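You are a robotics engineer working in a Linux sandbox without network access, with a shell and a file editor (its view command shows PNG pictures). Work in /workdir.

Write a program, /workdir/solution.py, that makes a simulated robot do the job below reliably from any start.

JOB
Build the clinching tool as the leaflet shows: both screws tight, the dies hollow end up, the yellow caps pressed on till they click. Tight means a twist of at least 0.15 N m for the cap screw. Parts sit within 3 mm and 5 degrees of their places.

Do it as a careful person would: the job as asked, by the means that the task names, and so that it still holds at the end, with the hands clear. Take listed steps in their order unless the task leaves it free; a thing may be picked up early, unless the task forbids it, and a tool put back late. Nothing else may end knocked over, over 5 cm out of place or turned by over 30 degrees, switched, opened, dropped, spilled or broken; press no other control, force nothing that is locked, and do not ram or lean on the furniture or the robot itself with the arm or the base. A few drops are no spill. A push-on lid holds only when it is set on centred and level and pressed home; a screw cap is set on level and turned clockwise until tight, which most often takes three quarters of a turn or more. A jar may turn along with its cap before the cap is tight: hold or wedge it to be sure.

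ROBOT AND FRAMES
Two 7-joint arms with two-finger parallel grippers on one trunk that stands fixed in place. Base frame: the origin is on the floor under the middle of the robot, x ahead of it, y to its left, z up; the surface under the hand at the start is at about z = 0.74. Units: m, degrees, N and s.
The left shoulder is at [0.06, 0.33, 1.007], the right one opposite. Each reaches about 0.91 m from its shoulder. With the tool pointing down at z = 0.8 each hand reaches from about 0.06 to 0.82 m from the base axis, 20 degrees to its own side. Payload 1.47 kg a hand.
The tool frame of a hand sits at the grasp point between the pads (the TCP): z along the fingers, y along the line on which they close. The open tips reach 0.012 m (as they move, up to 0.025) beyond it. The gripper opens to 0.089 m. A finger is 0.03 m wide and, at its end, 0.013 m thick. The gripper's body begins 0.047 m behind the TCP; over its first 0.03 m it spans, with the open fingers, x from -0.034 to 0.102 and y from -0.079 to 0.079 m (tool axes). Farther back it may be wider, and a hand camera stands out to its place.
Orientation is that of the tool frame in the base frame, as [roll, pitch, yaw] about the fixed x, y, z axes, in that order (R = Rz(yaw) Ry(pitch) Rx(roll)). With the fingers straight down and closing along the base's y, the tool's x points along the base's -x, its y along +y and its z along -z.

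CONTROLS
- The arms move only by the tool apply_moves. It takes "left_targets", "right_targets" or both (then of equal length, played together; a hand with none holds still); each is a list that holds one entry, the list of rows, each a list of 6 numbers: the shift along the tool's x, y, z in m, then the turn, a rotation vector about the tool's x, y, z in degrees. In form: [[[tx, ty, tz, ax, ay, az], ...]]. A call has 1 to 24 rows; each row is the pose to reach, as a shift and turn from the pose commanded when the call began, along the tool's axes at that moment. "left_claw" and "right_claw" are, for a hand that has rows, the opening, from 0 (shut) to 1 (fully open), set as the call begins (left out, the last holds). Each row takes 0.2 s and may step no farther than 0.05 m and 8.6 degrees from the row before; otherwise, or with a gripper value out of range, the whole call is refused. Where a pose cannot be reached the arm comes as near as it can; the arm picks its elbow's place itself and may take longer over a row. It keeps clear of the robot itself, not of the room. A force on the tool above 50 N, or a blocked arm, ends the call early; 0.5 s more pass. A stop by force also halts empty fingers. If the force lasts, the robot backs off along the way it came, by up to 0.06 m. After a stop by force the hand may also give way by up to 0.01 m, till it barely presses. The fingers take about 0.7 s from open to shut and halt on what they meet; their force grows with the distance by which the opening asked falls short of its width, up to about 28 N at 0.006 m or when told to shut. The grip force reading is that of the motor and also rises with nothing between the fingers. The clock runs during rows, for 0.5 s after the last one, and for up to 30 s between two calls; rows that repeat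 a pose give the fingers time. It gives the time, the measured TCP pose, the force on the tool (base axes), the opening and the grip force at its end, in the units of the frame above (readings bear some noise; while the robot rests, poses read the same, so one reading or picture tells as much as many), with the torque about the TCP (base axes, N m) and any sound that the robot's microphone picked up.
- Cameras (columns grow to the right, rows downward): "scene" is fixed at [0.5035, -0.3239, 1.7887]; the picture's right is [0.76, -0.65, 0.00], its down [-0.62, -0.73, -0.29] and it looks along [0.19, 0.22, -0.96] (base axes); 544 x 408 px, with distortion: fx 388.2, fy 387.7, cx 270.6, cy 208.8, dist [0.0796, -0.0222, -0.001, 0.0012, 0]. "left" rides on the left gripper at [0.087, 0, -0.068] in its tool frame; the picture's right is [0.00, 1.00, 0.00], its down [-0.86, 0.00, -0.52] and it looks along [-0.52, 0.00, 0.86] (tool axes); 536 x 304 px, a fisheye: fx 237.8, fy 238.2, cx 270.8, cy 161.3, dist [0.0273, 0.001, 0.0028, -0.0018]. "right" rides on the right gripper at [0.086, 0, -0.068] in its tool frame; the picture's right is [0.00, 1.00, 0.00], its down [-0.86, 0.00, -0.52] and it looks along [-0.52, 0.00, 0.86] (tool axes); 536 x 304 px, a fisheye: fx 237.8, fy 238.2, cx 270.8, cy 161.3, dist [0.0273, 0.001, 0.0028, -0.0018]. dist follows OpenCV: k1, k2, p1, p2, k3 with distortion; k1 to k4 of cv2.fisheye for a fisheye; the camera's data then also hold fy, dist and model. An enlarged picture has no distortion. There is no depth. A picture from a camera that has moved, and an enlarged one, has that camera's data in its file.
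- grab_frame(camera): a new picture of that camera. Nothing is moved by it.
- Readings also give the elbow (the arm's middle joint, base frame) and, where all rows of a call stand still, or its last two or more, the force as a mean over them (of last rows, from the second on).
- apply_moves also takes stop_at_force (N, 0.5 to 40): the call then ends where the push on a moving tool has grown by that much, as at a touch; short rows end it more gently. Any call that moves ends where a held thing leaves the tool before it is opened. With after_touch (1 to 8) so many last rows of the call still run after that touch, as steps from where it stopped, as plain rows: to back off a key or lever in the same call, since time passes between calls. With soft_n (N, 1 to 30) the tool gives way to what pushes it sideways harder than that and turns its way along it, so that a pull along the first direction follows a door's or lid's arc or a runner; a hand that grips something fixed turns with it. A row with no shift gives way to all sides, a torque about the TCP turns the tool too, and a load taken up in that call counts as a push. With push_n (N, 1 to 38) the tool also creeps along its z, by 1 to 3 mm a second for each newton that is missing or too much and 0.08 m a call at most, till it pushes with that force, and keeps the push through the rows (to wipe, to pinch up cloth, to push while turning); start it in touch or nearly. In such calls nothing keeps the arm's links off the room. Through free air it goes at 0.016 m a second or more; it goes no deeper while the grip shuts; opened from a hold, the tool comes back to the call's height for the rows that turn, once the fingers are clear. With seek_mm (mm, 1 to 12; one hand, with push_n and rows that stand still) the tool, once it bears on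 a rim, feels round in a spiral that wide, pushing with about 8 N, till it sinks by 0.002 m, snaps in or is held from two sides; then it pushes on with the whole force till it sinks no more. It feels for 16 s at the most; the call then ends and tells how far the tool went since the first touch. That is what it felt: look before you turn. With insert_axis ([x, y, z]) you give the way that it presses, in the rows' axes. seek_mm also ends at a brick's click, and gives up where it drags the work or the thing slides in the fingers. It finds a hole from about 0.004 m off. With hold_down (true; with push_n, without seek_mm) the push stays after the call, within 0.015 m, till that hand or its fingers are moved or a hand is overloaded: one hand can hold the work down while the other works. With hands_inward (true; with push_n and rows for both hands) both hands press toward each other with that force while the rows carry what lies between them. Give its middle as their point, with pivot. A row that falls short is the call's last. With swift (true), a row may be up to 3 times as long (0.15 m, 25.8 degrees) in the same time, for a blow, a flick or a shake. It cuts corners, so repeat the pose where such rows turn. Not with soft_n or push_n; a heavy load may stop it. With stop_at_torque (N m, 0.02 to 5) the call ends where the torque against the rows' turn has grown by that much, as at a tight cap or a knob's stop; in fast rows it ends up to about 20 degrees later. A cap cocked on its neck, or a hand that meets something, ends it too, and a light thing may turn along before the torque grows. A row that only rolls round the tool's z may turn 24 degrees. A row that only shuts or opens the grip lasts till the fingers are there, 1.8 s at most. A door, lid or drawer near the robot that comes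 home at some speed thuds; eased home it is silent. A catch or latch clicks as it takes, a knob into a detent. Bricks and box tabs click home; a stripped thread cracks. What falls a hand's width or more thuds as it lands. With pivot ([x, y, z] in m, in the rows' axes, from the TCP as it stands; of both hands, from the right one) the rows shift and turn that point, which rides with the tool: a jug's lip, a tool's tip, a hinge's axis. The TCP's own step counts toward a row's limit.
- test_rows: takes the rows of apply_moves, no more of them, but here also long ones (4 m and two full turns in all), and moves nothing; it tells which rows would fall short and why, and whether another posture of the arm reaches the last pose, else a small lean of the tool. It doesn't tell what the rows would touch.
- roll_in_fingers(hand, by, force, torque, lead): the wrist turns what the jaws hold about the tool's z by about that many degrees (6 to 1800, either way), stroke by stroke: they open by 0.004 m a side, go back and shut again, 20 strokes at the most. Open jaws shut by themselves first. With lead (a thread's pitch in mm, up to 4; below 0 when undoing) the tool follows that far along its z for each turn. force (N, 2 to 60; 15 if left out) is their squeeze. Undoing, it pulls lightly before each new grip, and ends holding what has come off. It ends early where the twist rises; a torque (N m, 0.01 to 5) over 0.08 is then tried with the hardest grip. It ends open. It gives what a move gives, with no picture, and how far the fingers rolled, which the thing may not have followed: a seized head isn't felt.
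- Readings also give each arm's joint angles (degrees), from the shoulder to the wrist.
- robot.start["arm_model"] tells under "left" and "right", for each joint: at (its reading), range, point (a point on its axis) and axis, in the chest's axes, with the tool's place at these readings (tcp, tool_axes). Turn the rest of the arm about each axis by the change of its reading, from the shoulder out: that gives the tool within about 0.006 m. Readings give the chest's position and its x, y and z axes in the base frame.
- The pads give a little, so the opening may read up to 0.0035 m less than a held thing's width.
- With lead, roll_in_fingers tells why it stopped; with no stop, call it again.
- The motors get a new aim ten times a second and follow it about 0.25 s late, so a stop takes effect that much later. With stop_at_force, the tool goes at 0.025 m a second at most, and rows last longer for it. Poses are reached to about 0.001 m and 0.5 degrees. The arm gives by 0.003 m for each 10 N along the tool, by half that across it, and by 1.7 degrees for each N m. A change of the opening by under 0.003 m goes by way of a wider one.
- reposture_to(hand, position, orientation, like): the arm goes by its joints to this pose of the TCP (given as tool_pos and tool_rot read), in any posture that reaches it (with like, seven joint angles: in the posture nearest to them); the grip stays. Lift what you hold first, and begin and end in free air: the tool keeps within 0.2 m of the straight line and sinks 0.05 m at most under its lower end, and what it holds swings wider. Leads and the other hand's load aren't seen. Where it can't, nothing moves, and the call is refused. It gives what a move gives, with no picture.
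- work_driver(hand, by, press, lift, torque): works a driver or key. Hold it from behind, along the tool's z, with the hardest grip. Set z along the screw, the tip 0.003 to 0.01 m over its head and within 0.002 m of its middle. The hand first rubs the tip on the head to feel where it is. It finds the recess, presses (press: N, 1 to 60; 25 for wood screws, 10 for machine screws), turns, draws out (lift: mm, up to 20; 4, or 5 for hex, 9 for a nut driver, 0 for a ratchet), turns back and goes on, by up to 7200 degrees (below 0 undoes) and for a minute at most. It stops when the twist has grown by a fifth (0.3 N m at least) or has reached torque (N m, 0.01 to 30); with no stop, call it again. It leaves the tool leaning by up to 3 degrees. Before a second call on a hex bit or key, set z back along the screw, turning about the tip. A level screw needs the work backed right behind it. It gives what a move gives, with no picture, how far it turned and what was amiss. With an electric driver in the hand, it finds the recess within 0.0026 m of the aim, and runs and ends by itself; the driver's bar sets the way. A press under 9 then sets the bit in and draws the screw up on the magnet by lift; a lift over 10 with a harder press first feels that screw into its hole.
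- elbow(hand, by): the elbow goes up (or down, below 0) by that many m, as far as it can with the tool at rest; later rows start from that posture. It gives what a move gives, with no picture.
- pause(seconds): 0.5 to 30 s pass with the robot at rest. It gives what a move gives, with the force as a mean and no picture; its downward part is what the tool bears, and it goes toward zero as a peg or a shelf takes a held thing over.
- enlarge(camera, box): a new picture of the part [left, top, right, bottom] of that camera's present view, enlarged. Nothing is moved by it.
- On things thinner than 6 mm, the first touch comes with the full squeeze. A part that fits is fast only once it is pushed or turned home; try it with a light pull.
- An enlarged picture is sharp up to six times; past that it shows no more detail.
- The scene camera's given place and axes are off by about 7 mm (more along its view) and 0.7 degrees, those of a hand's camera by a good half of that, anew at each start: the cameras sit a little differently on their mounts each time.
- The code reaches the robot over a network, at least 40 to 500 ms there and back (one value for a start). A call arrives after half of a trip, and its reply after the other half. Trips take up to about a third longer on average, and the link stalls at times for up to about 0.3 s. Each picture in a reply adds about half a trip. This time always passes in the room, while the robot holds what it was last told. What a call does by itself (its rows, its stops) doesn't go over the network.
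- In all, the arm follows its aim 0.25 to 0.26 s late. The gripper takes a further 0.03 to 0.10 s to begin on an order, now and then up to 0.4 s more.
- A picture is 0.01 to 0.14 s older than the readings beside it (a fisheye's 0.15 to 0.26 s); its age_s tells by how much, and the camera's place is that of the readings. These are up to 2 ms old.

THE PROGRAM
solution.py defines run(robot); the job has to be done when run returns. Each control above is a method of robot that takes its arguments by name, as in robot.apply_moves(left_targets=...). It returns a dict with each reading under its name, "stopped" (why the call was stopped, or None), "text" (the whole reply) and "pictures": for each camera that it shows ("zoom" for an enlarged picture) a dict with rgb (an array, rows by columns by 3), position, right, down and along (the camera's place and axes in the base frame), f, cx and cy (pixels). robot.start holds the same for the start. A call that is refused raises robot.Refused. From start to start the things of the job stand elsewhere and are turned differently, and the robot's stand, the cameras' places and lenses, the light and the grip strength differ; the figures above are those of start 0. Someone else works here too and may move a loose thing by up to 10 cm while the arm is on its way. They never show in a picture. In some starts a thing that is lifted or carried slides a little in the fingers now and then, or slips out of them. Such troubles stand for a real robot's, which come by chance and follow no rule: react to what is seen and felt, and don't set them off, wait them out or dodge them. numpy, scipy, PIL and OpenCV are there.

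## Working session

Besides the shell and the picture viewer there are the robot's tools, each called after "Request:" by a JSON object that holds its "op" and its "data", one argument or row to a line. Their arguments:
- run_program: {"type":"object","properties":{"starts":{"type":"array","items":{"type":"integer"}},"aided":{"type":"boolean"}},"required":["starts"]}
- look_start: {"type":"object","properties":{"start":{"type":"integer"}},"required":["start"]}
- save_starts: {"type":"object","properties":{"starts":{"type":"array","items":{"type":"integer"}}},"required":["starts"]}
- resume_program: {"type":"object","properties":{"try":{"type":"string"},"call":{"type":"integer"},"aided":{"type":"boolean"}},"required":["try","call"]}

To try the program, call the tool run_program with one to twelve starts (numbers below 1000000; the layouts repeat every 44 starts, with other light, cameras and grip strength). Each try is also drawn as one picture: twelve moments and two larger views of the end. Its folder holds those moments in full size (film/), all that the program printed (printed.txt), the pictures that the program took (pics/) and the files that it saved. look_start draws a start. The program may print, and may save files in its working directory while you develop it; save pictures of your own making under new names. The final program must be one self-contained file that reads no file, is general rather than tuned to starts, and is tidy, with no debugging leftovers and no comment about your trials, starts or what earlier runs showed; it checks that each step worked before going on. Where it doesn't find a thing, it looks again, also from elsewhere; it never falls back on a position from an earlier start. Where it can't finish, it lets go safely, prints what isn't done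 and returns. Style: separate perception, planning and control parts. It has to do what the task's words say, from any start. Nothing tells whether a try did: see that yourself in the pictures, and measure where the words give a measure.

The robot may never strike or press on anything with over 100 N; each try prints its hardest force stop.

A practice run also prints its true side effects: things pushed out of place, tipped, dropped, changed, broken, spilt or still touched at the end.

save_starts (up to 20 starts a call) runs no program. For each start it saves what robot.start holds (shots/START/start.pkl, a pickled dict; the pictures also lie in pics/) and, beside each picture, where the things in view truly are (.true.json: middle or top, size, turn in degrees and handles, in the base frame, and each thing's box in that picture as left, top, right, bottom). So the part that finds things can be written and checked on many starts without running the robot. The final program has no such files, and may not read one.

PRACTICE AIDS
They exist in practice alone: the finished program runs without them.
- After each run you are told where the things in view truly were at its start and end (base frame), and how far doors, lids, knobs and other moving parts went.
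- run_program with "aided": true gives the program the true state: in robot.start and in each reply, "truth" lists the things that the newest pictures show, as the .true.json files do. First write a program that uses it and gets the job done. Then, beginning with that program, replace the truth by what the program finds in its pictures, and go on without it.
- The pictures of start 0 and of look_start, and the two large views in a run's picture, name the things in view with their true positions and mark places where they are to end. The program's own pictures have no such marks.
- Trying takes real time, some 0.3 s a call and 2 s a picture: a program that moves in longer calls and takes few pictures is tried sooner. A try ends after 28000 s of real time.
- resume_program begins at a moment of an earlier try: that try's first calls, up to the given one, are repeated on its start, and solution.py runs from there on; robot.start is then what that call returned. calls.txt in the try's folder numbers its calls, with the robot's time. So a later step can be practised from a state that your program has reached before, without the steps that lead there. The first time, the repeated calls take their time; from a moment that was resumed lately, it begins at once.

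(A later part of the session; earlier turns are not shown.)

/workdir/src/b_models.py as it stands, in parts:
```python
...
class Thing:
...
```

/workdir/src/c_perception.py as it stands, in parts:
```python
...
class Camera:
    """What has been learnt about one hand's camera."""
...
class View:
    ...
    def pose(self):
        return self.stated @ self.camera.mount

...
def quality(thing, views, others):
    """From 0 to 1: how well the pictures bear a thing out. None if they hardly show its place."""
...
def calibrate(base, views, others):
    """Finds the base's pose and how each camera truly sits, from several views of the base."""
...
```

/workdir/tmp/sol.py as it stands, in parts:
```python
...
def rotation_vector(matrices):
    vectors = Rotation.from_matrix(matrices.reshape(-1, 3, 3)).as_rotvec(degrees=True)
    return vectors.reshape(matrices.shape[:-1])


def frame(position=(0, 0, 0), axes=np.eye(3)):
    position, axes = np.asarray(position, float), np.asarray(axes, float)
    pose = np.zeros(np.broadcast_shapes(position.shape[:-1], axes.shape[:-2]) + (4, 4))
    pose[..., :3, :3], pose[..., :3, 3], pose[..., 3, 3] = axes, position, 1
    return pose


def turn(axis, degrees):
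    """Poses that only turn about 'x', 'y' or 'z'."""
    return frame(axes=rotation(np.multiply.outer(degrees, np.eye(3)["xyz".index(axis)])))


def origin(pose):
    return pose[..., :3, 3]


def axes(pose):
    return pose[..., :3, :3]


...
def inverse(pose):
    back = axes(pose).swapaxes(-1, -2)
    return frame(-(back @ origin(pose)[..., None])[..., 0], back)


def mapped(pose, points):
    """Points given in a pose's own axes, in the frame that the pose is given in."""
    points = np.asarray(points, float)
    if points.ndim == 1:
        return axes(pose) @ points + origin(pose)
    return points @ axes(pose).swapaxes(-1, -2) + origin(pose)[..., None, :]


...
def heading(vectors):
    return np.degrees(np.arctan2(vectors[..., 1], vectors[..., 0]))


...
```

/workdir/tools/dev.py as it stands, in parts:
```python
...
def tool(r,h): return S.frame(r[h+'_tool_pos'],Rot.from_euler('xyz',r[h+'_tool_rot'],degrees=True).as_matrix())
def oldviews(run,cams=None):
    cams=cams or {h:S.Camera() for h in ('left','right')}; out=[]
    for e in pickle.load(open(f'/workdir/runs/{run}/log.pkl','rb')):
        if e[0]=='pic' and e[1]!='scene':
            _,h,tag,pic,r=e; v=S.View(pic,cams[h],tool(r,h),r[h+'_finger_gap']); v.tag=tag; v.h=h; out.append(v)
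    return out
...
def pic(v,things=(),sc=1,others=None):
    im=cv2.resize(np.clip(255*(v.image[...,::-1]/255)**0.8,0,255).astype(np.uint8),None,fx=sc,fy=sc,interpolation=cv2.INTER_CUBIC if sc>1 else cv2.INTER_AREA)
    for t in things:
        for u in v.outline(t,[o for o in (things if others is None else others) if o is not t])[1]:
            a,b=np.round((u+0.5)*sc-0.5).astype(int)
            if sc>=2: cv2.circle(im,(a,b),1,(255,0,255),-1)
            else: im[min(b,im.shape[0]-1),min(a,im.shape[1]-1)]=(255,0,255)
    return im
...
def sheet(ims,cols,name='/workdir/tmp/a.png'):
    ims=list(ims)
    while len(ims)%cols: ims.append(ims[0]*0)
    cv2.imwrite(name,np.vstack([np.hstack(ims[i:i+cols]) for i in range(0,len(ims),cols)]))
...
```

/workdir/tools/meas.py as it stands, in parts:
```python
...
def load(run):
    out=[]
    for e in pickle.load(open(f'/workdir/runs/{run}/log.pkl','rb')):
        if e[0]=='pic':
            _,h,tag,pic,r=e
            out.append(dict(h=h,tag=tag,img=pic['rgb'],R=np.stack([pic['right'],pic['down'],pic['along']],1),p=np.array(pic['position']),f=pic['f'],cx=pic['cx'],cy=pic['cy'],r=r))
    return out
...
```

```bash
cd /workdir; python3 - <<'E'
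exec(open('/workdir/tools/dev.py').read())
st=pickle.load(open('shots/0/start.pkl','rb'))
print(list(st.keys()))
m=st['arm_model']['right']
print({k:v for k,v in m.items() if k!='joints'} if isinstance(m,dict) else m)
for j in m.get('joints',[]): print(j)
for s in range(0,20,3):
    st=pickle.load(open(f'shots/{s}/start.pkl','rb'))
    for h in('left','right'):
        p=st['pictures'][h]; T=tool(st,h)
        print(s,h,S.mapped(S.inverse(T),np.array(p['position'])),S.axes(T).T@p['along'],p['f'],p['cx'],p['cy'],p['rgb'].shape, st['chest position'])
log=pickle.load(open('runs/012_start14/log.pkl','rb'))
print([k for k in log[-1][-1]])
E
grep -h "fall short" -r runs/*/printed.txt | cut -c1-420 | sort | uniq | shuf -n 8 --random-source=/workdir/tools/dev.py
```

```text
['stopped', 'text', 'clock', 'left_tool_pos', 'left_tool_rot', 'left_wrist_force', 'left_ft_torque', 'left_finger_gap', 'left_grasp_force', 'left_joint angles', 'left_elbow', 'right_tool_pos', 'right_tool_rot', 'right_wrist_force', 'right_ft_torque', 'right_finger_gap', 'right_grasp_force', 'right_joint angles', 'right_elbow', 'chest position', 'chest axes', 'pictures', 'arm_model']
{'at': [67.88, -20.42, -54.13, 116.9, -16.94, 76.01, -160.24], 'range': [[-175.0, 175.0], [-116.0, 118.0], [-175.0, 175.0], [-3.0, 181.0], [-175.0, 175.0], [-95.0, 178.0], [-175.0, 175.0]], 'point': [[0.06, -0.33, 0.0], [0.06, -0.33, 0.0], [0.0215, -0.4247, 0.2746], [0.0718, -0.414, 0.2853], [0.4091, -0.3169, 0.2745], [0.4091, -0.3169, 0.2745], [0.4806, -0.2912, 0.1775]], 'axis': [[0.0, 0.0, 1.0], [-0.9264, 0.3765, 0.0], [-0.1314, -0.3232, 0.9372], [-0.257, 0.9241, 0.2827], [0.9133, 0.3279, -0.2417], [-0.3379, 0.9412, 0.0001], [0.0, 0.0001, -1.0]], 'slides': [False, False, False, False, False, False, False], 'tcp': [0.4806, -0.2912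, 0.0277], 'tool_axes': [[-1.0, 0.0003, 0.0], [0.0003, 1.0, 0.0001], [0.0, 0.0001, -1.0]]}
0 left [ 0.0866  0.0013 -0.068 ] [-0.5169  0.0005  0.8561] 237.8 270.8 161.3 (304, 536, 3) [0.0001, 0.0, 1.0068]
0 right [ 0.0867 -0.0003 -0.0679] [-0.5165  0.0011  0.8563] 237.8 270.8 161.3 (304, 536, 3) [0.0001, 0.0, 1.0068]
3 left [ 0.087   0.0009 -0.0677] [-0.5185 -0.0003  0.8551] 237.8 270.8 161.3 (304, 536, 3) [-0.0, 0.0, 1.0067]
3 right [ 0.0863 -0.0005 -0.0681] [-0.5181  0.0001  0.8553] 237.8 270.8 161.3 (304, 536, 3) [-0.0, 0.0, 1.0067]
6 left [ 0.0861 -0.0008 -0.0682] [-0.5168  0.0015  0.8561] 237.8 270.8 161.3 (304, 536, 3) [-0.0001, 0.0, 1.0071]
6 right [ 0.0869  0.0003 -0.0679] [-0.517   0.0013  0.856 ] 237.8 270.8 161.3 (304, 536, 3) [-0.0001, 0.0, 1.0071]
9 left [ 0.0854 -0.0008 -0.0678] [-0.5166 -0.0003  0.8563] 237.8 270.8 161.3 (304, 536, 3) [0.0001, -0.0001, 1.0072]
9 right [ 0.0868  0.0002 -0.0682] [-0.5176 -0.0011  0.8557] 237.8 270.8 161.3 (304, 536, 3) [0.0001, -0.0001, 1.0072]
12 left [ 0.0873  0.0009 -0.0679] [-0.5165 -0.0007  0.8563] 237.8 270.8 161.3 (304, 536, 3) [0.0001, -0.0, 1.0069]
12 right [ 0.0864 -0.0003 -0.0683] [-0.5165 -0.0007  0.8563] 237.8 270.8 161.3 (304, 536, 3) [0.0001, -0.0, 1.0069]
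15 left [ 0.0857 -0.0001 -0.068 ] [-0.5172  0.0008  0.8559] 237.8 270.8 161.3 (304, 536, 3) [0.0, 0.0, 1.007]
15 right [ 0.0872 -0.     -0.0677] [-0.5169  0.0003  0.856 ] 237.8 270.8 161.3 (304, 536, 3) [0.0, 0.0, 1.007]
18 left [ 0.0875 -0.001  -0.0677] [-0.5167 -0.0007  0.8562] 237.8 270.8 161.3 (304, 536, 3) [0.0, 0.0001, 1.0071]
18 right [ 0.0863  0.0004 -0.0678] [-0.5165 -0.001   0.8563] 237.8 270.8 161.3 (304, 536, 3) [0.0, 0.0001, 1.0071]
['stopped', 'text', 'clock', 'left_tool_pos', 'left_tool_rot', 'left_wrist_force', 'left_mean force', 'left_ft_torque', 'left_finger_gap', 'left_grasp_force', 'left_joint angles', 'left_elbow', 'right_tool_pos', 'right_tool_rot', 'right_wrist_force', 'right_mean force', 'right_ft_torque', 'right_finger_gap', 'right_grasp_force', 'right_joint angles', 'right_elbow', "right joints allow a turn about the tool's z of", 'chest position', 'chest axes']
{'stopped': None, 'text': "left hand would fall short: row 2, 3 (row 2: the arm would meet the robot's body; short by 0.0 m and 9.0 degrees; no clear posture reaches the last pose from here)", 'left hand would fall short': "row 2, 3 (row 2: the arm would meet the robot's body; short by 0.0 m and 9.0 degrees; no clear posture reaches the last pose from here)", 'truth': [{'name': 'die block', 'centre': [0.73, 0.37, 0.7
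{'stopped': None, 'text': "left hand would fall short: row 2, 3 (row 2: the arm would meet the robot's body; short by 0.0 m and 9.0 degrees; no clear posture reaches the last pose from here)", 'left hand would fall short': "row 2, 3 (row 2: the arm would meet the robot's body; short by 0.0 m and 9.0 degrees; no clear posture reaches the last pose from here)", 'truth': [{'name': 'die block', 'centre': [0.391, 0.36, 0.
```

```bash
cd /workdir; grep -v trim runs/007_start14/printed.txt | cut -c1-230 | head -50; echo; tail -25 runs/012_start14/printed.txt | cut -c1-260
```

```text
[-2.1, -16.4, -0.8, 128.4, -0.1, 68.0, -2.5] 3.7
[-44.5, -23.1, -3.3, 126.0, -1.2, 77.0, -7.1] 7.2
go  7 l t10 0.4211 0.4495 0.7747 e 1.1 -0.5 -0.3 | 0.0 0.0 0.1 F 0.5 0.3 0.1 T -0.01 0.01 -0.03 g 17.6 0  
go  16 l t13 0.4199 0.4495 0.7652 e -0.1 -0.5 5.2 | 0.0 0.0 0.1 F 0.2 0.3 0.0 T 0.01 -0.02 -0.02 g 17.6 0 stopped in row 12 (left hand): the force on the tool changed by as much as was asked; the commanded pose now lies on the row
go  1 l t14 0.4207 0.4517 0.8005 e 0.7 1.7 0.5 | 0.1 -0.1 0.0 F 0.4 -0.7 0.1 T 0.02 -0.01 -0.03 g 17.6 0  
go  4 l t16 0.4189 0.4527 0.9398 e -1.1 2.7 -0.2 | 0.1 -0.2 0.0 F 0.1 0.0 0.1 T 0.00 0.01 -0.03 g 17.6 0  
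go  8 l t18 0.7310 0.3696 0.9389 e 1.3 -0.5 -1.1 | 0.2 0.1 -0.2 F -0.2 1.0 -0.2 T -0.03 -0.02 -0.03 g 59.9 0  
go  4 l t20 0.7303 0.3679 0.7804 e 0.6 -2.2 -1.5 | 0.1 0.2 -0.3 F 0.1 0.9 -0.1 T 0.04 0.03 0.00 g 59.9 0  
go  1 l t22 0.7298 0.3685 0.7707 e 0.1 -1.6 -1.2 | 0.1 0.2 -0.2 F 0.6 -0.3 0.1 T 0.00 -0.02 -0.02 g 59.9 0  
go claw 1 l t26 0.7294 0.3699 0.7720 e 0.0 -1.4 -1.1 | 0.1 -0.1 -0.2 F 1.0 0.5 0.3 T 0.03 -0.19 0.00 g 40.0 28  
go lift 1 l t28 0.7300 0.3704 0.8033 e 0.6 -0.9 0.2 | 0.1 -0.1 -0.2 F -1.1 0.2 -4.8 T 0.00 0.02 -0.01 g 40.0 28  
go  4 l t30 0.7303 0.3685 0.9383 e 0.6 -1.6 -1.7 | 0.0 0.1 -0.2 F -0.1 0.5 -5.3 T 0.03 0.05 -0.02 g 40.0 28  
off [3.60477355e-04 4.83621125e-05 3.19999643e-02]
go  16 l t34 0.4688 0.0014 0.9399 e -1.0 1.2 -0.1 | 0.1 0.2 0.1 F -0.5 -0.1 -4.8 T 0.03 -0.05 0.02 g 40.0 29  
go  4 l t35 0.4704 0.0020 0.8177 e 0.6 1.4 0.7 | 0.1 0.1 0.2 F -0.5 -0.6 -5.2 T 0.00 0.00 0.04 g 40.0 28  
go  1 l t37 0.4702 0.0025 0.8066 e 0.4 1.9 0.6 | 0.1 0.1 0.2 F 0.9 0.0 -4.7 T -0.05 -0.01 -0.01 g 40.0 28  
go  13 l t46 0.4698 0.0006 0.7972 e 0.2 0.9 3.5 | -0.0 0.2 0.0 F 0.4 0.0 -4.7 T -0.01 -0.04 -0.09 g 40.0 28 stopped in row 13 (left hand): the force on the tool changed by as much as was asked; the commanded pose now lies on the r
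want [4.69800000e-01 5.60477355e-04 7.96999964e-01]
pause l t47 0.4698 0.0004 0.7971 e 0.0 -0.2 -0.1 | 0.0 -0.1 -0.0 F -0.1 -1.1 -4.0 T 0.01 -0.05 0.00 g 40.0 28  
go claw 1 l t49 0.4694 0.0004 0.7960 e -0.4 -0.2 -1.2 | 0.0 -0.1 -0.0 F -0.2 -0.1 -0.2 T 0.01 -0.02 -0.03 g 54.6 0  
go  2 l t51 0.4683 0.0009 0.8770 e -1.5 0.3 -0.2 | 0.0 -0.1 -0.0 F 0.6 0.7 0.2 T 0.03 0.03 0.00 g 54.6 0  
go  2 l t53 0.4689 -0.0008 0.9394 e -0.9 -1.4 -0.6 | 0.0 0.0 0.0 F -0.5 -0.3 -0.1 T 0.00 0.00 -0.07 g 54.6 0  
go  12 l t56 0.3694 0.2463 0.9384 e -2.2 -1.1 -1.6 | -0.3 -0.4 0.1 F -0.3 -0.2 -0.6 T 0.04 -0.03 0.04 g 30.0 0  
go  4 l t58 0.3705 0.2486 0.7988 e -1.1 1.2 -1.6 | -0.2 -0.3 -0.1 F -0.1 -0.4 0.0 T 0.02 0.01 -0.04 g 30.0 0  
go  1 l t59 0.3721 0.2484 0.7888 e 0.5 1.0 -1.6 | -0.2 -0.3 -0.1 F -0.5 -0.8 -0.4 T 0.02 0.00 -0.02 g 30.0 0  
go claw 1 l t63 0.3712 0.2478 0.7910 e -0.6 1.0 -1.3 | 0.2 -0.3 -0.3 F -0.5 0.8 -0.5 T 0.04 0.03 0.01 g 13.3 28  
go lift 1 l t64 0.3711 0.2469 0.8218 e -0.7 0.1 -0.5 | 0.2 -0.3 -0.3 F -0.4 -0.5 0.2 T 0.06 0.03 -0.03 g 13.3 28  
go  3 l t66 0.3695 0.2488 0.9383 e -2.1 1.4 -1.7 | 0.2 -0.2 -0.3 F -0.5 -0.3 0.1 T 0.00 0.01 0.01 g 13.3 28  
off [0.00031169 0.00075534 0.05099659]
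go  9 l t68 0.4696 0.0404 0.9377 e -0.1 -0.1 -2.3 | 0.2 -0.2 -0.2 F 0.1 -0.5 -0.1 T 0.02 0.04 0.02 g 11.5 29  
go  3 l t70 0.4666 0.0413 0.8472 e -3.1 0.8 -1.8 | 0.2 -0.2 -0.1 F 0.8 0.1 -0.5 T 0.00 0.02 -0.04 g 11.5 28  
go  1 l t71 0.4667 0.0413 0.8362 e -3.0 0.8 -0.8 | 0.2 -0.2 -0.1 F 0.3 0.3 0.3 T 0.02 0.02 0.02 g 11.5 27  
go  23 l t81 0.4697 0.0407 0.8166 e -0.8 0.9 4.9 | 0.0 -0.4 -0.0 F 0.1 1.2 0.5 T -0.02 0.02 -0.01 g 11.5 28 stopped in row 20 (left hand): the force on the tool changed by as much as was asked; the commanded pose now lies on the r
mouth at [0.4696934  0.04049289 0.83399659] bottom 0.8159965911961253
pause l t82 0.4697 0.0407 0.8166 e 0.0 0.0 0.0 | 0.1 0.0 0.1 F 1.0 1.8 0.3 T 0.02 0.01 -0.03 g 11.5 28  
roll l t142 0.4699 0.0403 0.8130 e 0.2 -0.4 -3.6 | 0.7 -0.9 -160.7 F 0.6 0.8 -0.2 T 0.00 -0.02 0.02 g 18.8 0  {'fingers rolled': 1060.0, 'strokes': 7}
[-11.0, 26.9, 48.4, 120.0, -28.3, 44.2, -175.4]
roll l t213 0.4705 0.0406 0.8114 e 0.6 0.3 -1.6 | 0.3 0.1 -0.6 F -0.1 -0.8 0.7 T -0.02 0.01 0.03 g 18.8 0  {'fingers rolled': 900.0, 'strokes': 8}
[-11.6, 27.9, 49.1, 119.5, -29.7, 44.9, -175.1]
roll l t277 0.4692 0.0424 0.8132 e -1.3 1.8 1.8 | 0.1 -0.3 -26.6 F 0.1 0.6 -0.2 T -0.04 -0.02 -0.01 g 20.4 0  {'fingers rolled': 361.0, 'strokes': 9}
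[-32.0, 95.4, 100.7, 114.8, -90.7, 101.5, -175.3]
go claw 1 l t279 0.4692 0.0424 0.8132 e 0.0 0.0 0.0 | 0.0 0.0 0.0 F -0.1 -0.2 -0.1 T 0.02 0.01 0.04 g 30.5 0  
go  2 l t281 0.4690 0.0424 0.8918 e -0.2 0.0 -1.4 | 0.1 0.0 -0.0 F -0.2 -1.3 -0.8 T -0.02 0.00 0.00 g 30.5 0  
go  2 l t283 0.4703 0.0422 0.9384 e 1.1 -0.2 -1.6 | 0.0 0.0 0.0 F 0.8 0.1 0.1 T 0.01 0.02 -0.02 g 30.5 0  
go  13 l t284 0.4685 0.0449 0.9390 e 122.5 -306.1 -1.0 | -0.6 0.3 101.5 F -0.9 -0.4 -0.4 T 0.02 -0.01 0.03 g 30.5 0  {'left hand out of reach, approached as far as the arm can': 'row 1 (row 1: joint 7 at its end (1 is at the shoul
go  9 l t285 0.4351 0.1294 0.9010 e 89.1 -221.6 100.6 | 0.2 0.0 -0.0 F -0.6 -0.3 -0.1 T -0.01 0.00 -0.01 g 30.5 0  {'left hand out of reach, approached as far as the arm can': 'row 3 (row 3: joint 7 at its end (1 is at the shoulde
go  7 l t286 0.4309 0.1373 0.8972 e 84.9 -213.7 106.8 | 0.1 0.1 -0.0 F -0.3 0.2 0.9 T -0.03 0.01 0.00 g 30.5 0  {'left hand out of reach, approached as far as the arm can': 'row 1 (row 1: joint 7 at its end (1 is at the shoulder);
go claw 1 l t290 0.4310 0.1375 0.8972 e 0.0 0.0 0.0 | 0.0 -0.1 0.0 F -0.6 0.2 -0.5 T -0.01 0.02 0.01 g 0.0 20  
go lift 1 l t291 0.4322 0.1370 0.9271 e 1.2 -0.5 -0.1 | 0.0 -0.1 0.0 F -0.2 0.0 -0.3 T -0.02 0.04 0.02 g 0.0 20  
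go  6 l t293 0.3933 0.2350 0.9343 e 47.3 -116.0 -5.7 | 0.2 0.1 0.2 F 0.2 -0.2 -0.4 T -0.02 0.01 -0.01 g 0.0 21  {'left hand out of reach, approached as far as the arm can': 'row 3 (row 3: joint 2, 7 at its end (1 is at the shoulde

go  1 r t232 0.4677 0.0384 0.9183 e -0.3 -0.3 0.3 | -0.3 0.2 0.0 F 0.9 -0.4 0.3 T -0.09 0.01 0.00 g 18.1 28  
  trimmed [0.5, 0.4, 0.8, 0.2] [-0.1 -0.1  0.2]
go  10 r t238 0.4683 0.0383 0.9182 e -0.3 -0.1 9.9 | -0.3 0.4 -0.1 F -0.2 -1.3 1.2 T -0.14 0.02 0.02 g 18.1 28 stopped in row 4 (right hand): F's line, as far along as t 
turn yaw -5.7 r t241 0.4685 0.0405 0.9146 e 0.2 2.2 -3.6 | -0.2 0.2 -45.7 F -1.3 -1.0 1.5 T -0.14 0.05 -0.02 g 18.1 28 stopped in row 14 (right hand): the torque grew by the amount asked; the commanded pose is 
turn yaw -7.9 r t243 0.4689 0.0411 0.9143 e 0.6 2.8 -3.9 | -0.5 0.4 -47.9 F 0.6 -1.7 0.3 T -0.13 0.13 0.28 g 18.1 29  
turn yaw -10.7 r t245 0.4685 0.0401 0.9144 e 0.2 1.8 -3.8 | -0.1 0.2 -50.7 F 0.9 -3.1 -1.0 T -0.07 0.11 0.53 g 18.1 28  
turn yaw -1.5 r t247 0.4684 0.0407 0.9144 e 0.1 2.4 -3.8 | -0.3 -0.0 -41.5 F -0.5 -0.4 0.0 T -0.03 0.02 -0.02 g 18.1 28  
go  1 r t248 0.4680 0.0407 0.9345 e -0.4 0.0 0.1 | 0.1 -0.0 0.0 F -1.1 -0.1 0.0 T 0.00 0.01 0.00 g 18.1 28  
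go  6 r t251 0.4674 0.0390 0.9199 e -0.6 0.3 -0.1 | 0.1 -0.2 -0.1 F -0.4 -0.4 -0.6 T 0.02 0.06 0.04 g 18.1 28  
  trimmed [0.7, 0.5, 1.4, 0.3] [-0.6  0.4  0.3]
{'stopped': 'the twist has grown', 'clock': 275.4, 'right_tool_pos': [0.4682, 0.0397, 0.9141], 'right_tool_rot': [-179.6, -0.4, -13.9], 'right_wrist_force': [0.2, -1.3, 0.8], 'right_ft_torque': [-0.09, -0.03, -0.08], 'right_finger_gap': 0.0181, 'right_grasp_fo
go  1 r t277 0.4684 0.0403 0.9344 e 0.2 0.6 0.3 | 0.1 0.1 0.0 F 1.2 0.1 -0.5 T 0.03 -0.03 0.01 g 18.1 28  
```

```bash
cd /workdir; grep -v "^  trim" runs/010_start14/printed.txt | cut -c1-215 | sed -n 8,50p; grep -n "roll\|24" runs/010_start14/calls.txt | cut -c1-200 | sed -n 1,6p; sed -n 70,80p runs/010_start14/calls.txt | cut -c1-250; python3 - <<'E'
import pickle
log=pickle.load(open('/workdir/runs/012_start14/log.pkl','rb'))
print(log[-1][-1]["right joints allow a turn about the tool's z of"], log[-1][-1]['right_joint angles'])
log=pickle.load(open('/workdir/runs/008_start14/log.pkl','rb'))
for e in log:
    if e[0]!='pic' and 'heard' in e[-1]: print(e[0],e[-1]['text'][:1500]); break
E
```

```text
left_wrist_force: [1.1, 0.9, 0.3]
left_mean force: [0.07, -0.6, -0.32]
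left_ft_torque: [0.01, 0.03, 0.02]
left_finger_gap: 0.0191
left_grasp_force: 0.1
left_joint angles: [-25.8, 42.2, 67.4, 117.4, -49.2, 55.0, -70.2]
left_elbow: [0.2707, 0.3771, 1.2099]
right_tool_pos: [0.2999, -0.5999, 1.0497]
right_tool_rot: [180.0, -0.2, -40.0]
right_wrist_force: [0.2, -0.7, -0.9]
right_mean force: [0.07, -0.07, -0.12]
right_ft_torque: [0.01, -0.01, -0.01]
right_finger_gap: 0.0888
right_grasp_force: 0.0
right_joint angles: [-44.3, -23.2, -3.4, 126.0, -1.3, 77.0, -7.1]
right_elbow: [0.0096, -0.2838, 1.2955]
chest position: [-0.0001, -0.0, 1.0071]
chest axes: [[1.0, 0.0, 0.0], [0.0, 1.0, 0.0], [0.0, 0.0, 1.0]]
fingers rolled: 120.0
strokes: 3
go claw 1 l t207 0.4706 0.0407 0.8108 e 0.0 0.0 0.0 | 0.0 0.0 0.0 F 1.6 0.8 -0.9 T 0.00 0.00 0.01 g 25.3 0  
go  2 l t209 0.4699 0.0422 0.8604 e -0.7 1.5 -0.4 | -0.1 -0.1 0.1 F 0.0 0.3 -0.1 T -0.03 0.01 -0.03 g 25.3 0  
go  8 l t211 0.3496 0.3006 1.0030 e -0.4 0.6 3.0 | -0.2 -0.3 -0.0 F -0.4 -0.3 -0.3 T 0.02 -0.02 -0.01 g 25.3 0  
[-7.3, -17.8, -0.5, 129.6, -0.1, 68.2, -7.8] 213.8
go  2 r t217 0.4394 -0.3812 0.9311 e -0.6 0.8 1.1 | -0.1 -0.1 -0.0 F 0.0 -0.5 -0.6 T -0.01 -0.01 0.01 g 43.9 0  
go  12 r t221 0.4404 -0.3810 0.9297 e 0.4 1.0 -0.3 | 0.1 -0.2 -0.0 F -0.1 -0.5 0.5 T -0.03 -0.02 0.03 g 43.9 0  
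12:12 24.8 s apply_moves
24:24 44.0 s pause
102:102 205.7 s roll_in_fingers
70 126.7 s apply_moves
71 129.7 s apply_moves
72 130.9 s pause
73 132.7 s apply_moves
74 134.3 s apply_moves
75 136.1 s apply_moves
76 138.0 s apply_moves
77 140.0 s apply_moves
78 142.0 s apply_moves
79 143.9 s apply_moves
80 145.9 s apply_moves
[120.0, -270.0] [31.2, 17.0, 12.3, 101.3, -4.0, 61.5, 58.8]
go  19 clock: 294.3
left_tool_pos: [0.4008, 0.3018, 0.9894]
left_tool_rot: [-179.9, 0.5, -0.2]
left_wrist_force: [0.1, -0.1, 0.4]
left_ft_torque: [-0.02, 0.03, 0.0]
left_finger_gap: 0.035
left_grasp_force: 0.0
left_joint angles: [-0.8, -25.5, 4.8, 137.6, 2.2, 68.4, 2.6]
left_elbow: [-0.017, 0.3251, 1.2933]
right_tool_pos: [0.4701, 0.0845, 0.8628]
right_tool_rot: [179.8, 0.2, 44.9]
right_wrist_force: [-1.1, -0.9, -1.2]
right_ft_torque: [-0.07, 0.04, 0.0]
right_finger_gap: 0.0256
right_grasp_force: 27.7
right_joint angles: [6.5, 37.9, 48.8, 95.7, -31.9, 61.5, 20.3]
right_elbow: [0.2635, -0.2667, 1.2163]
right joints allow a turn about the tool's z of: [170.0, -210.0]
chest position: [-0.0001, -0.0, 1.0071]
chest axes: [[1.0, 0.0, 0.0], [0.0, 1.0, 0.0], [0.0, 0.0, 1.0]]
heard: snap
stopped in row 19 (right hand): the force on the tool changed by as much as was asked; the commanded pose now lies on the row's line, as far along as the tool got
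```

```bash
cd /workdir; grep -h "^spin" runs/009_start14/printed.txt runs/010_start14/printed.txt | cut -c1-200 | head -24; python3 - <<'E'
import pickle
log=pickle.load(open('/workdir/runs/010_start14/log.pkl','rb'))
n=0
for e in log:
    if e[0]!='pic' and ('spin' in e[0] or n):
        n+=1
        if n<14: r=e[-1]; h=e[1]; print(e[0],r['clock'],e[2].round(4),r[h+'_tool_pos'],r[h+'_joint angles'],r[h+'_finger_gap'],r[h+'_wrist_force'],r[h+'_ft_torque'],(r['stopped'] or '')[:40])
E
```

```text
spin j7=48 l t216 0.4710 0.0140 0.8307 e 1.2 -0.4 -0.7 | -0.1 0.1 0.5 F 0.2 -0.3 0.3 T -0.02 -0.03 0.03 g 19.7 0  
spin j7=49 l t188 0.4700 0.0392 0.8102 e -0.1 -0.8 -0.8 | 0.2 0.2 0.0 F 0.9 -0.2 0.4 T 0.01 0.00 -0.03 g 19.8 0  
spin j7=-114 138.0 [0.4701 0.04   0.811 ] [0.47, 0.04, 0.811] [0.9, 23.0, 35.8, 120.0, -19.9, 42.6, -113.6] 0.0129 [0.6, -0.2, -0.5] [0.01, 0.04, 0.14] 
spin j7=-117 140.0 [0.4701 0.04   0.811 ] [0.47, 0.04, 0.811] [0.2, 23.2, 36.5, 120.0, -20.4, 42.6, -117.4] 0.0129 [0.4, 0.7, 0.4] [-0.02, 0.02, 0.12] 
spin j7=-121 142.0 [0.4701 0.04   0.811 ] [0.4702, 0.0401, 0.811] [-0.5, 23.4, 37.2, 120.0, -20.8, 42.7, -120.8] 0.0132 [-0.9, -0.7, 0.5] [0.05, 0.09, 0.11] 
spin j7=-124 143.9 [0.4701 0.04   0.811 ] [0.47, 0.04, 0.811] [-1.1, 23.6, 37.9, 120.0, -21.4, 42.8, -124.5] 0.0132 [-0.3, 0.6, 0.2] [-0.01, -0.01, 0.05] 
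spin j7=-128 145.9 [0.4701 0.04   0.811 ] [0.4703, 0.04, 0.811] [-1.8, 23.9, 38.6, 119.9, -21.9, 43.0, -128.1] 0.0132 [0.1, 0.8, -0.7] [-0.02, -0.02, 0.05] 
spin j7=-132 147.8 [0.4701 0.04   0.811 ] [0.4701, 0.04, 0.811] [-2.5, 24.1, 39.4, 119.9, -22.4, 43.1, -132.1] 0.0132 [-0.5, 0.7, -1.2] [-0.01, -0.03, 0.02] 
spin j7=-136 149.8 [0.4701 0.04   0.811 ] [0.4702, 0.04, 0.811] [-3.2, 24.3, 40.1, 119.9, -23.0, 43.2, -135.5] 0.0132 [0.1, -0.7, -0.9] [0.08, -0.02, -0.05] 
spin j7=-139 151.8 [0.4701 0.04   0.811 ] [0.4702, 0.04, 0.8111] [-4.0, 24.5, 40.9, 120.0, -23.6, 43.1, -139.3] 0.0129 [2.0, -2.6, -0.7] [-0.02, -0.04, -0.04] 
spin j7=-143 153.7 [0.4701 0.04   0.811 ] [0.4701, 0.04, 0.811] [-4.5, 25.0, 41.6, 119.6, -23.9, 43.8, -142.8] 0.0129 [0.9, 0.0, 0.9] [-0.04, 0.03, -0.02] 
spin j7=-146 155.7 [0.4701 0.04   0.811 ] [0.4701, 0.04, 0.811] [-5.1, 25.2, 42.3, 119.6, -24.5, 43.9, -146.5] 0.0125 [-1.2, 0.4, 0.6] [-0.02, 0.02, -0.05] 
spin j7=-150 157.6 [0.4701 0.04   0.811 ] [0.4698, 0.0401, 0.811] [-5.9, 25.4, 43.1, 119.7, -25.2, 43.9, -150.2] 0.0121 [0.8, 0.7, 0.8] [0.05, 0.01, -0.12] 
spin j7=-154 159.6 [0.4701 0.04   0.811 ] [0.4697, 0.0402, 0.811] [-6.5, 25.6, 43.8, 119.7, -25.7, 44.0, -153.6] 0.0116 [0.7, 1.0, 0.9] [-0.05, 0.01, -0.02] 
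spin j7=-157 161.5 [0.4701 0.04   0.811 ] [0.4698, 0.0402, 0.8111] [-7.2, 25.9, 44.6, 119.7, -26.3, 44.2, -157.3] 0.0116 [-0.5, 0.7, -0.5] [0.04, 0.01, 0.09] 
```

```bash
cd /workdir; ls runs/015_start0/pics runs/015_start0; df -h /workdir | tail -1; du -sh runs; cat runs/015_start0/calls.txt; python3 - <<'E'
exec(open('/workdir/tools/dev.py').read())
log=pickle.load(open('runs/015_start0/log.pkl','rb'))
p=[e for e in log if e[0]=='pic'][0][3]
print({k:(v if k!='rgb' else v.shape) for k,v in p.items()})
import os
f=sorted(glob.glob('runs/015_start0/pics/*zoom*.png'))[0]
print(f,np.abs(cv2.imread(f)[...,::-1].astype(int)-p['rgb']).max())
# calibration test on run 004
V=oldviews('004_start14'); print(len(V),[v.h[0] for v in V])
E
```

```text
runs/015_start0:
calls.txt
film
film.png
log.pkl
pics
printed.txt
solution.py

runs/015_start0/pics:
000_left.json
000_left.png
000_right.json
000_right.png
000_scene.json
000_scene.png
006_zoom.json
006_zoom.png
009_zoom.json
009_zoom.png
010_zoom.json
010_zoom.png
014_zoom.json
014_zoom.png
015_zoom.json
015_zoom.png
/dev/vda        252G  1.8G   80G   3% /
342M	runs
1 0.8 s apply_moves
2 1.9 s apply_moves
3 5.5 s reposture_to
4 9.5 s reposture_to
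5 9.6 s enlarge
6 12.2 s apply_moves
7 12.3 s enlarge
8 12.5 s enlarge
9 15.4 s apply_moves
10 17.9 s apply_moves
11 18.1 s enlarge
12 18.3 s enlarge
13 20.6 s apply_moves
{'position': array([ 0.5035, -0.3239,  1.7887]), 'right': array([ 0.7614, -0.6483,  0.    ]), 'down': array([-0.6207, -0.729 , -0.2887]), 'along': array([ 0.1872,  0.2198, -0.9574]), 'f': 396.9, 'cx': 270.9, 'cy': 209.0, 'age_s': 0.071, 'rgb': (410, 544, 3)}
runs/015_start0/pics/006_zoom.png 0
18 ['l', 'l', 'l', 'l', 'l', 'l', 'l', 'l', 'l', 'r', 'r', 'r', 'r', 'r', 'r', 'r', 'r', 'r']
```

```bash
cd /workdir; cat > tmp/t1.py <<'E'
exec(open('/workdir/tools/dev.py').read())
cams={h:S.Camera() for h in('left','right')}
for c in cams.values(): c.balance=np.ones(3,np.float32)
V=oldviews('004_start14',cams)
base=S.Thing(S.BASE,S.frame((0.474,0.005,0.74))@S.turn('z',91))
t=time.time(); S.calibrate(base,V,[]); print(time.time()-t)
print(S.origin(base.pose),S.heading(base.pose[:3,0]))
for h,c in cams.items(): print(h,S.origin(c.mount)*1000,S.rotation_vector(S.axes(c.mount)))
print([round(S.quality(base,[v],[]),2) for v in V])
for sub in (V[0:3]+V[9:12],V[3:6]+V[12:15],V[6:9]+V[15:18],V[::2]):
    for c in cams.values(): c.mount=S.frame()
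    b=S.Thing(S.BASE,S.frame((0.474,0.005,0.74))@S.turn('z',91)); S.calibrate(b,sub,[])
    print(S.origin(b.pose),[(S.origin(c.mount)*1000).round(1).tolist()+S.rotation_vector(S.axes(c.mount)).round(2).tolist() for c in cams.values()])
for c in cams.values(): c.mount=S.frame()
S.calibrate(base,V,[])
sheet([pic(v,[base]) for v in V[:9:3]],3)
E
python3 tmp/t1.py
```

```text
0.812546968460083
[0.4697 0.0002 0.7399] 90.03745926629759
left [-0.6548 -2.5215 -3.0907] [ 0.2874  0.3371 -0.0259]
right [-0.3562  0.7749  4.189 ] [-0.5014  0.386   0.0072]
[np.float32(0.92), np.float32(0.99), np.float32(0.92), np.float32(0.93), np.float32(0.86), np.float32(0.82), np.float32(0.91), np.float32(0.92), np.float32(0.91), np.float32(1.0), np.float32(0.99), np.float32(0.94), np.float32(0.93), np.float32(0.89), np.float32(0.82), np.float32(0.9), np.float32(0.89), np.float32(0.84)]
[ 0.4699 -0.0001  0.7402] [[-0.9, -2.8, -3.6, 0.28, 0.42, 0.04], [0.1, 0.6, 3.7, -0.53, 0.37, 0.08]]
[0.4698 0.0002 0.7405] [[0.1, -2.4, -3.5, 0.27, 0.14, 0.29], [0.1, 0.8, 3.7, -0.53, 0.26, 0.33]]
[0.4698 0.0004 0.7399] [[-0.6, -2.7, -3.1, 0.28, 0.33, -0.07], [-0.6, 1.3, 4.4, -0.39, 0.39, -0.04]]
[0.4698 0.0003 0.7399] [[-1.0, -2.7, -3.2, 0.26, 0.4, -0.17], [-0.5, 0.5, 4.2, -0.55, 0.43, -0.14]]
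```

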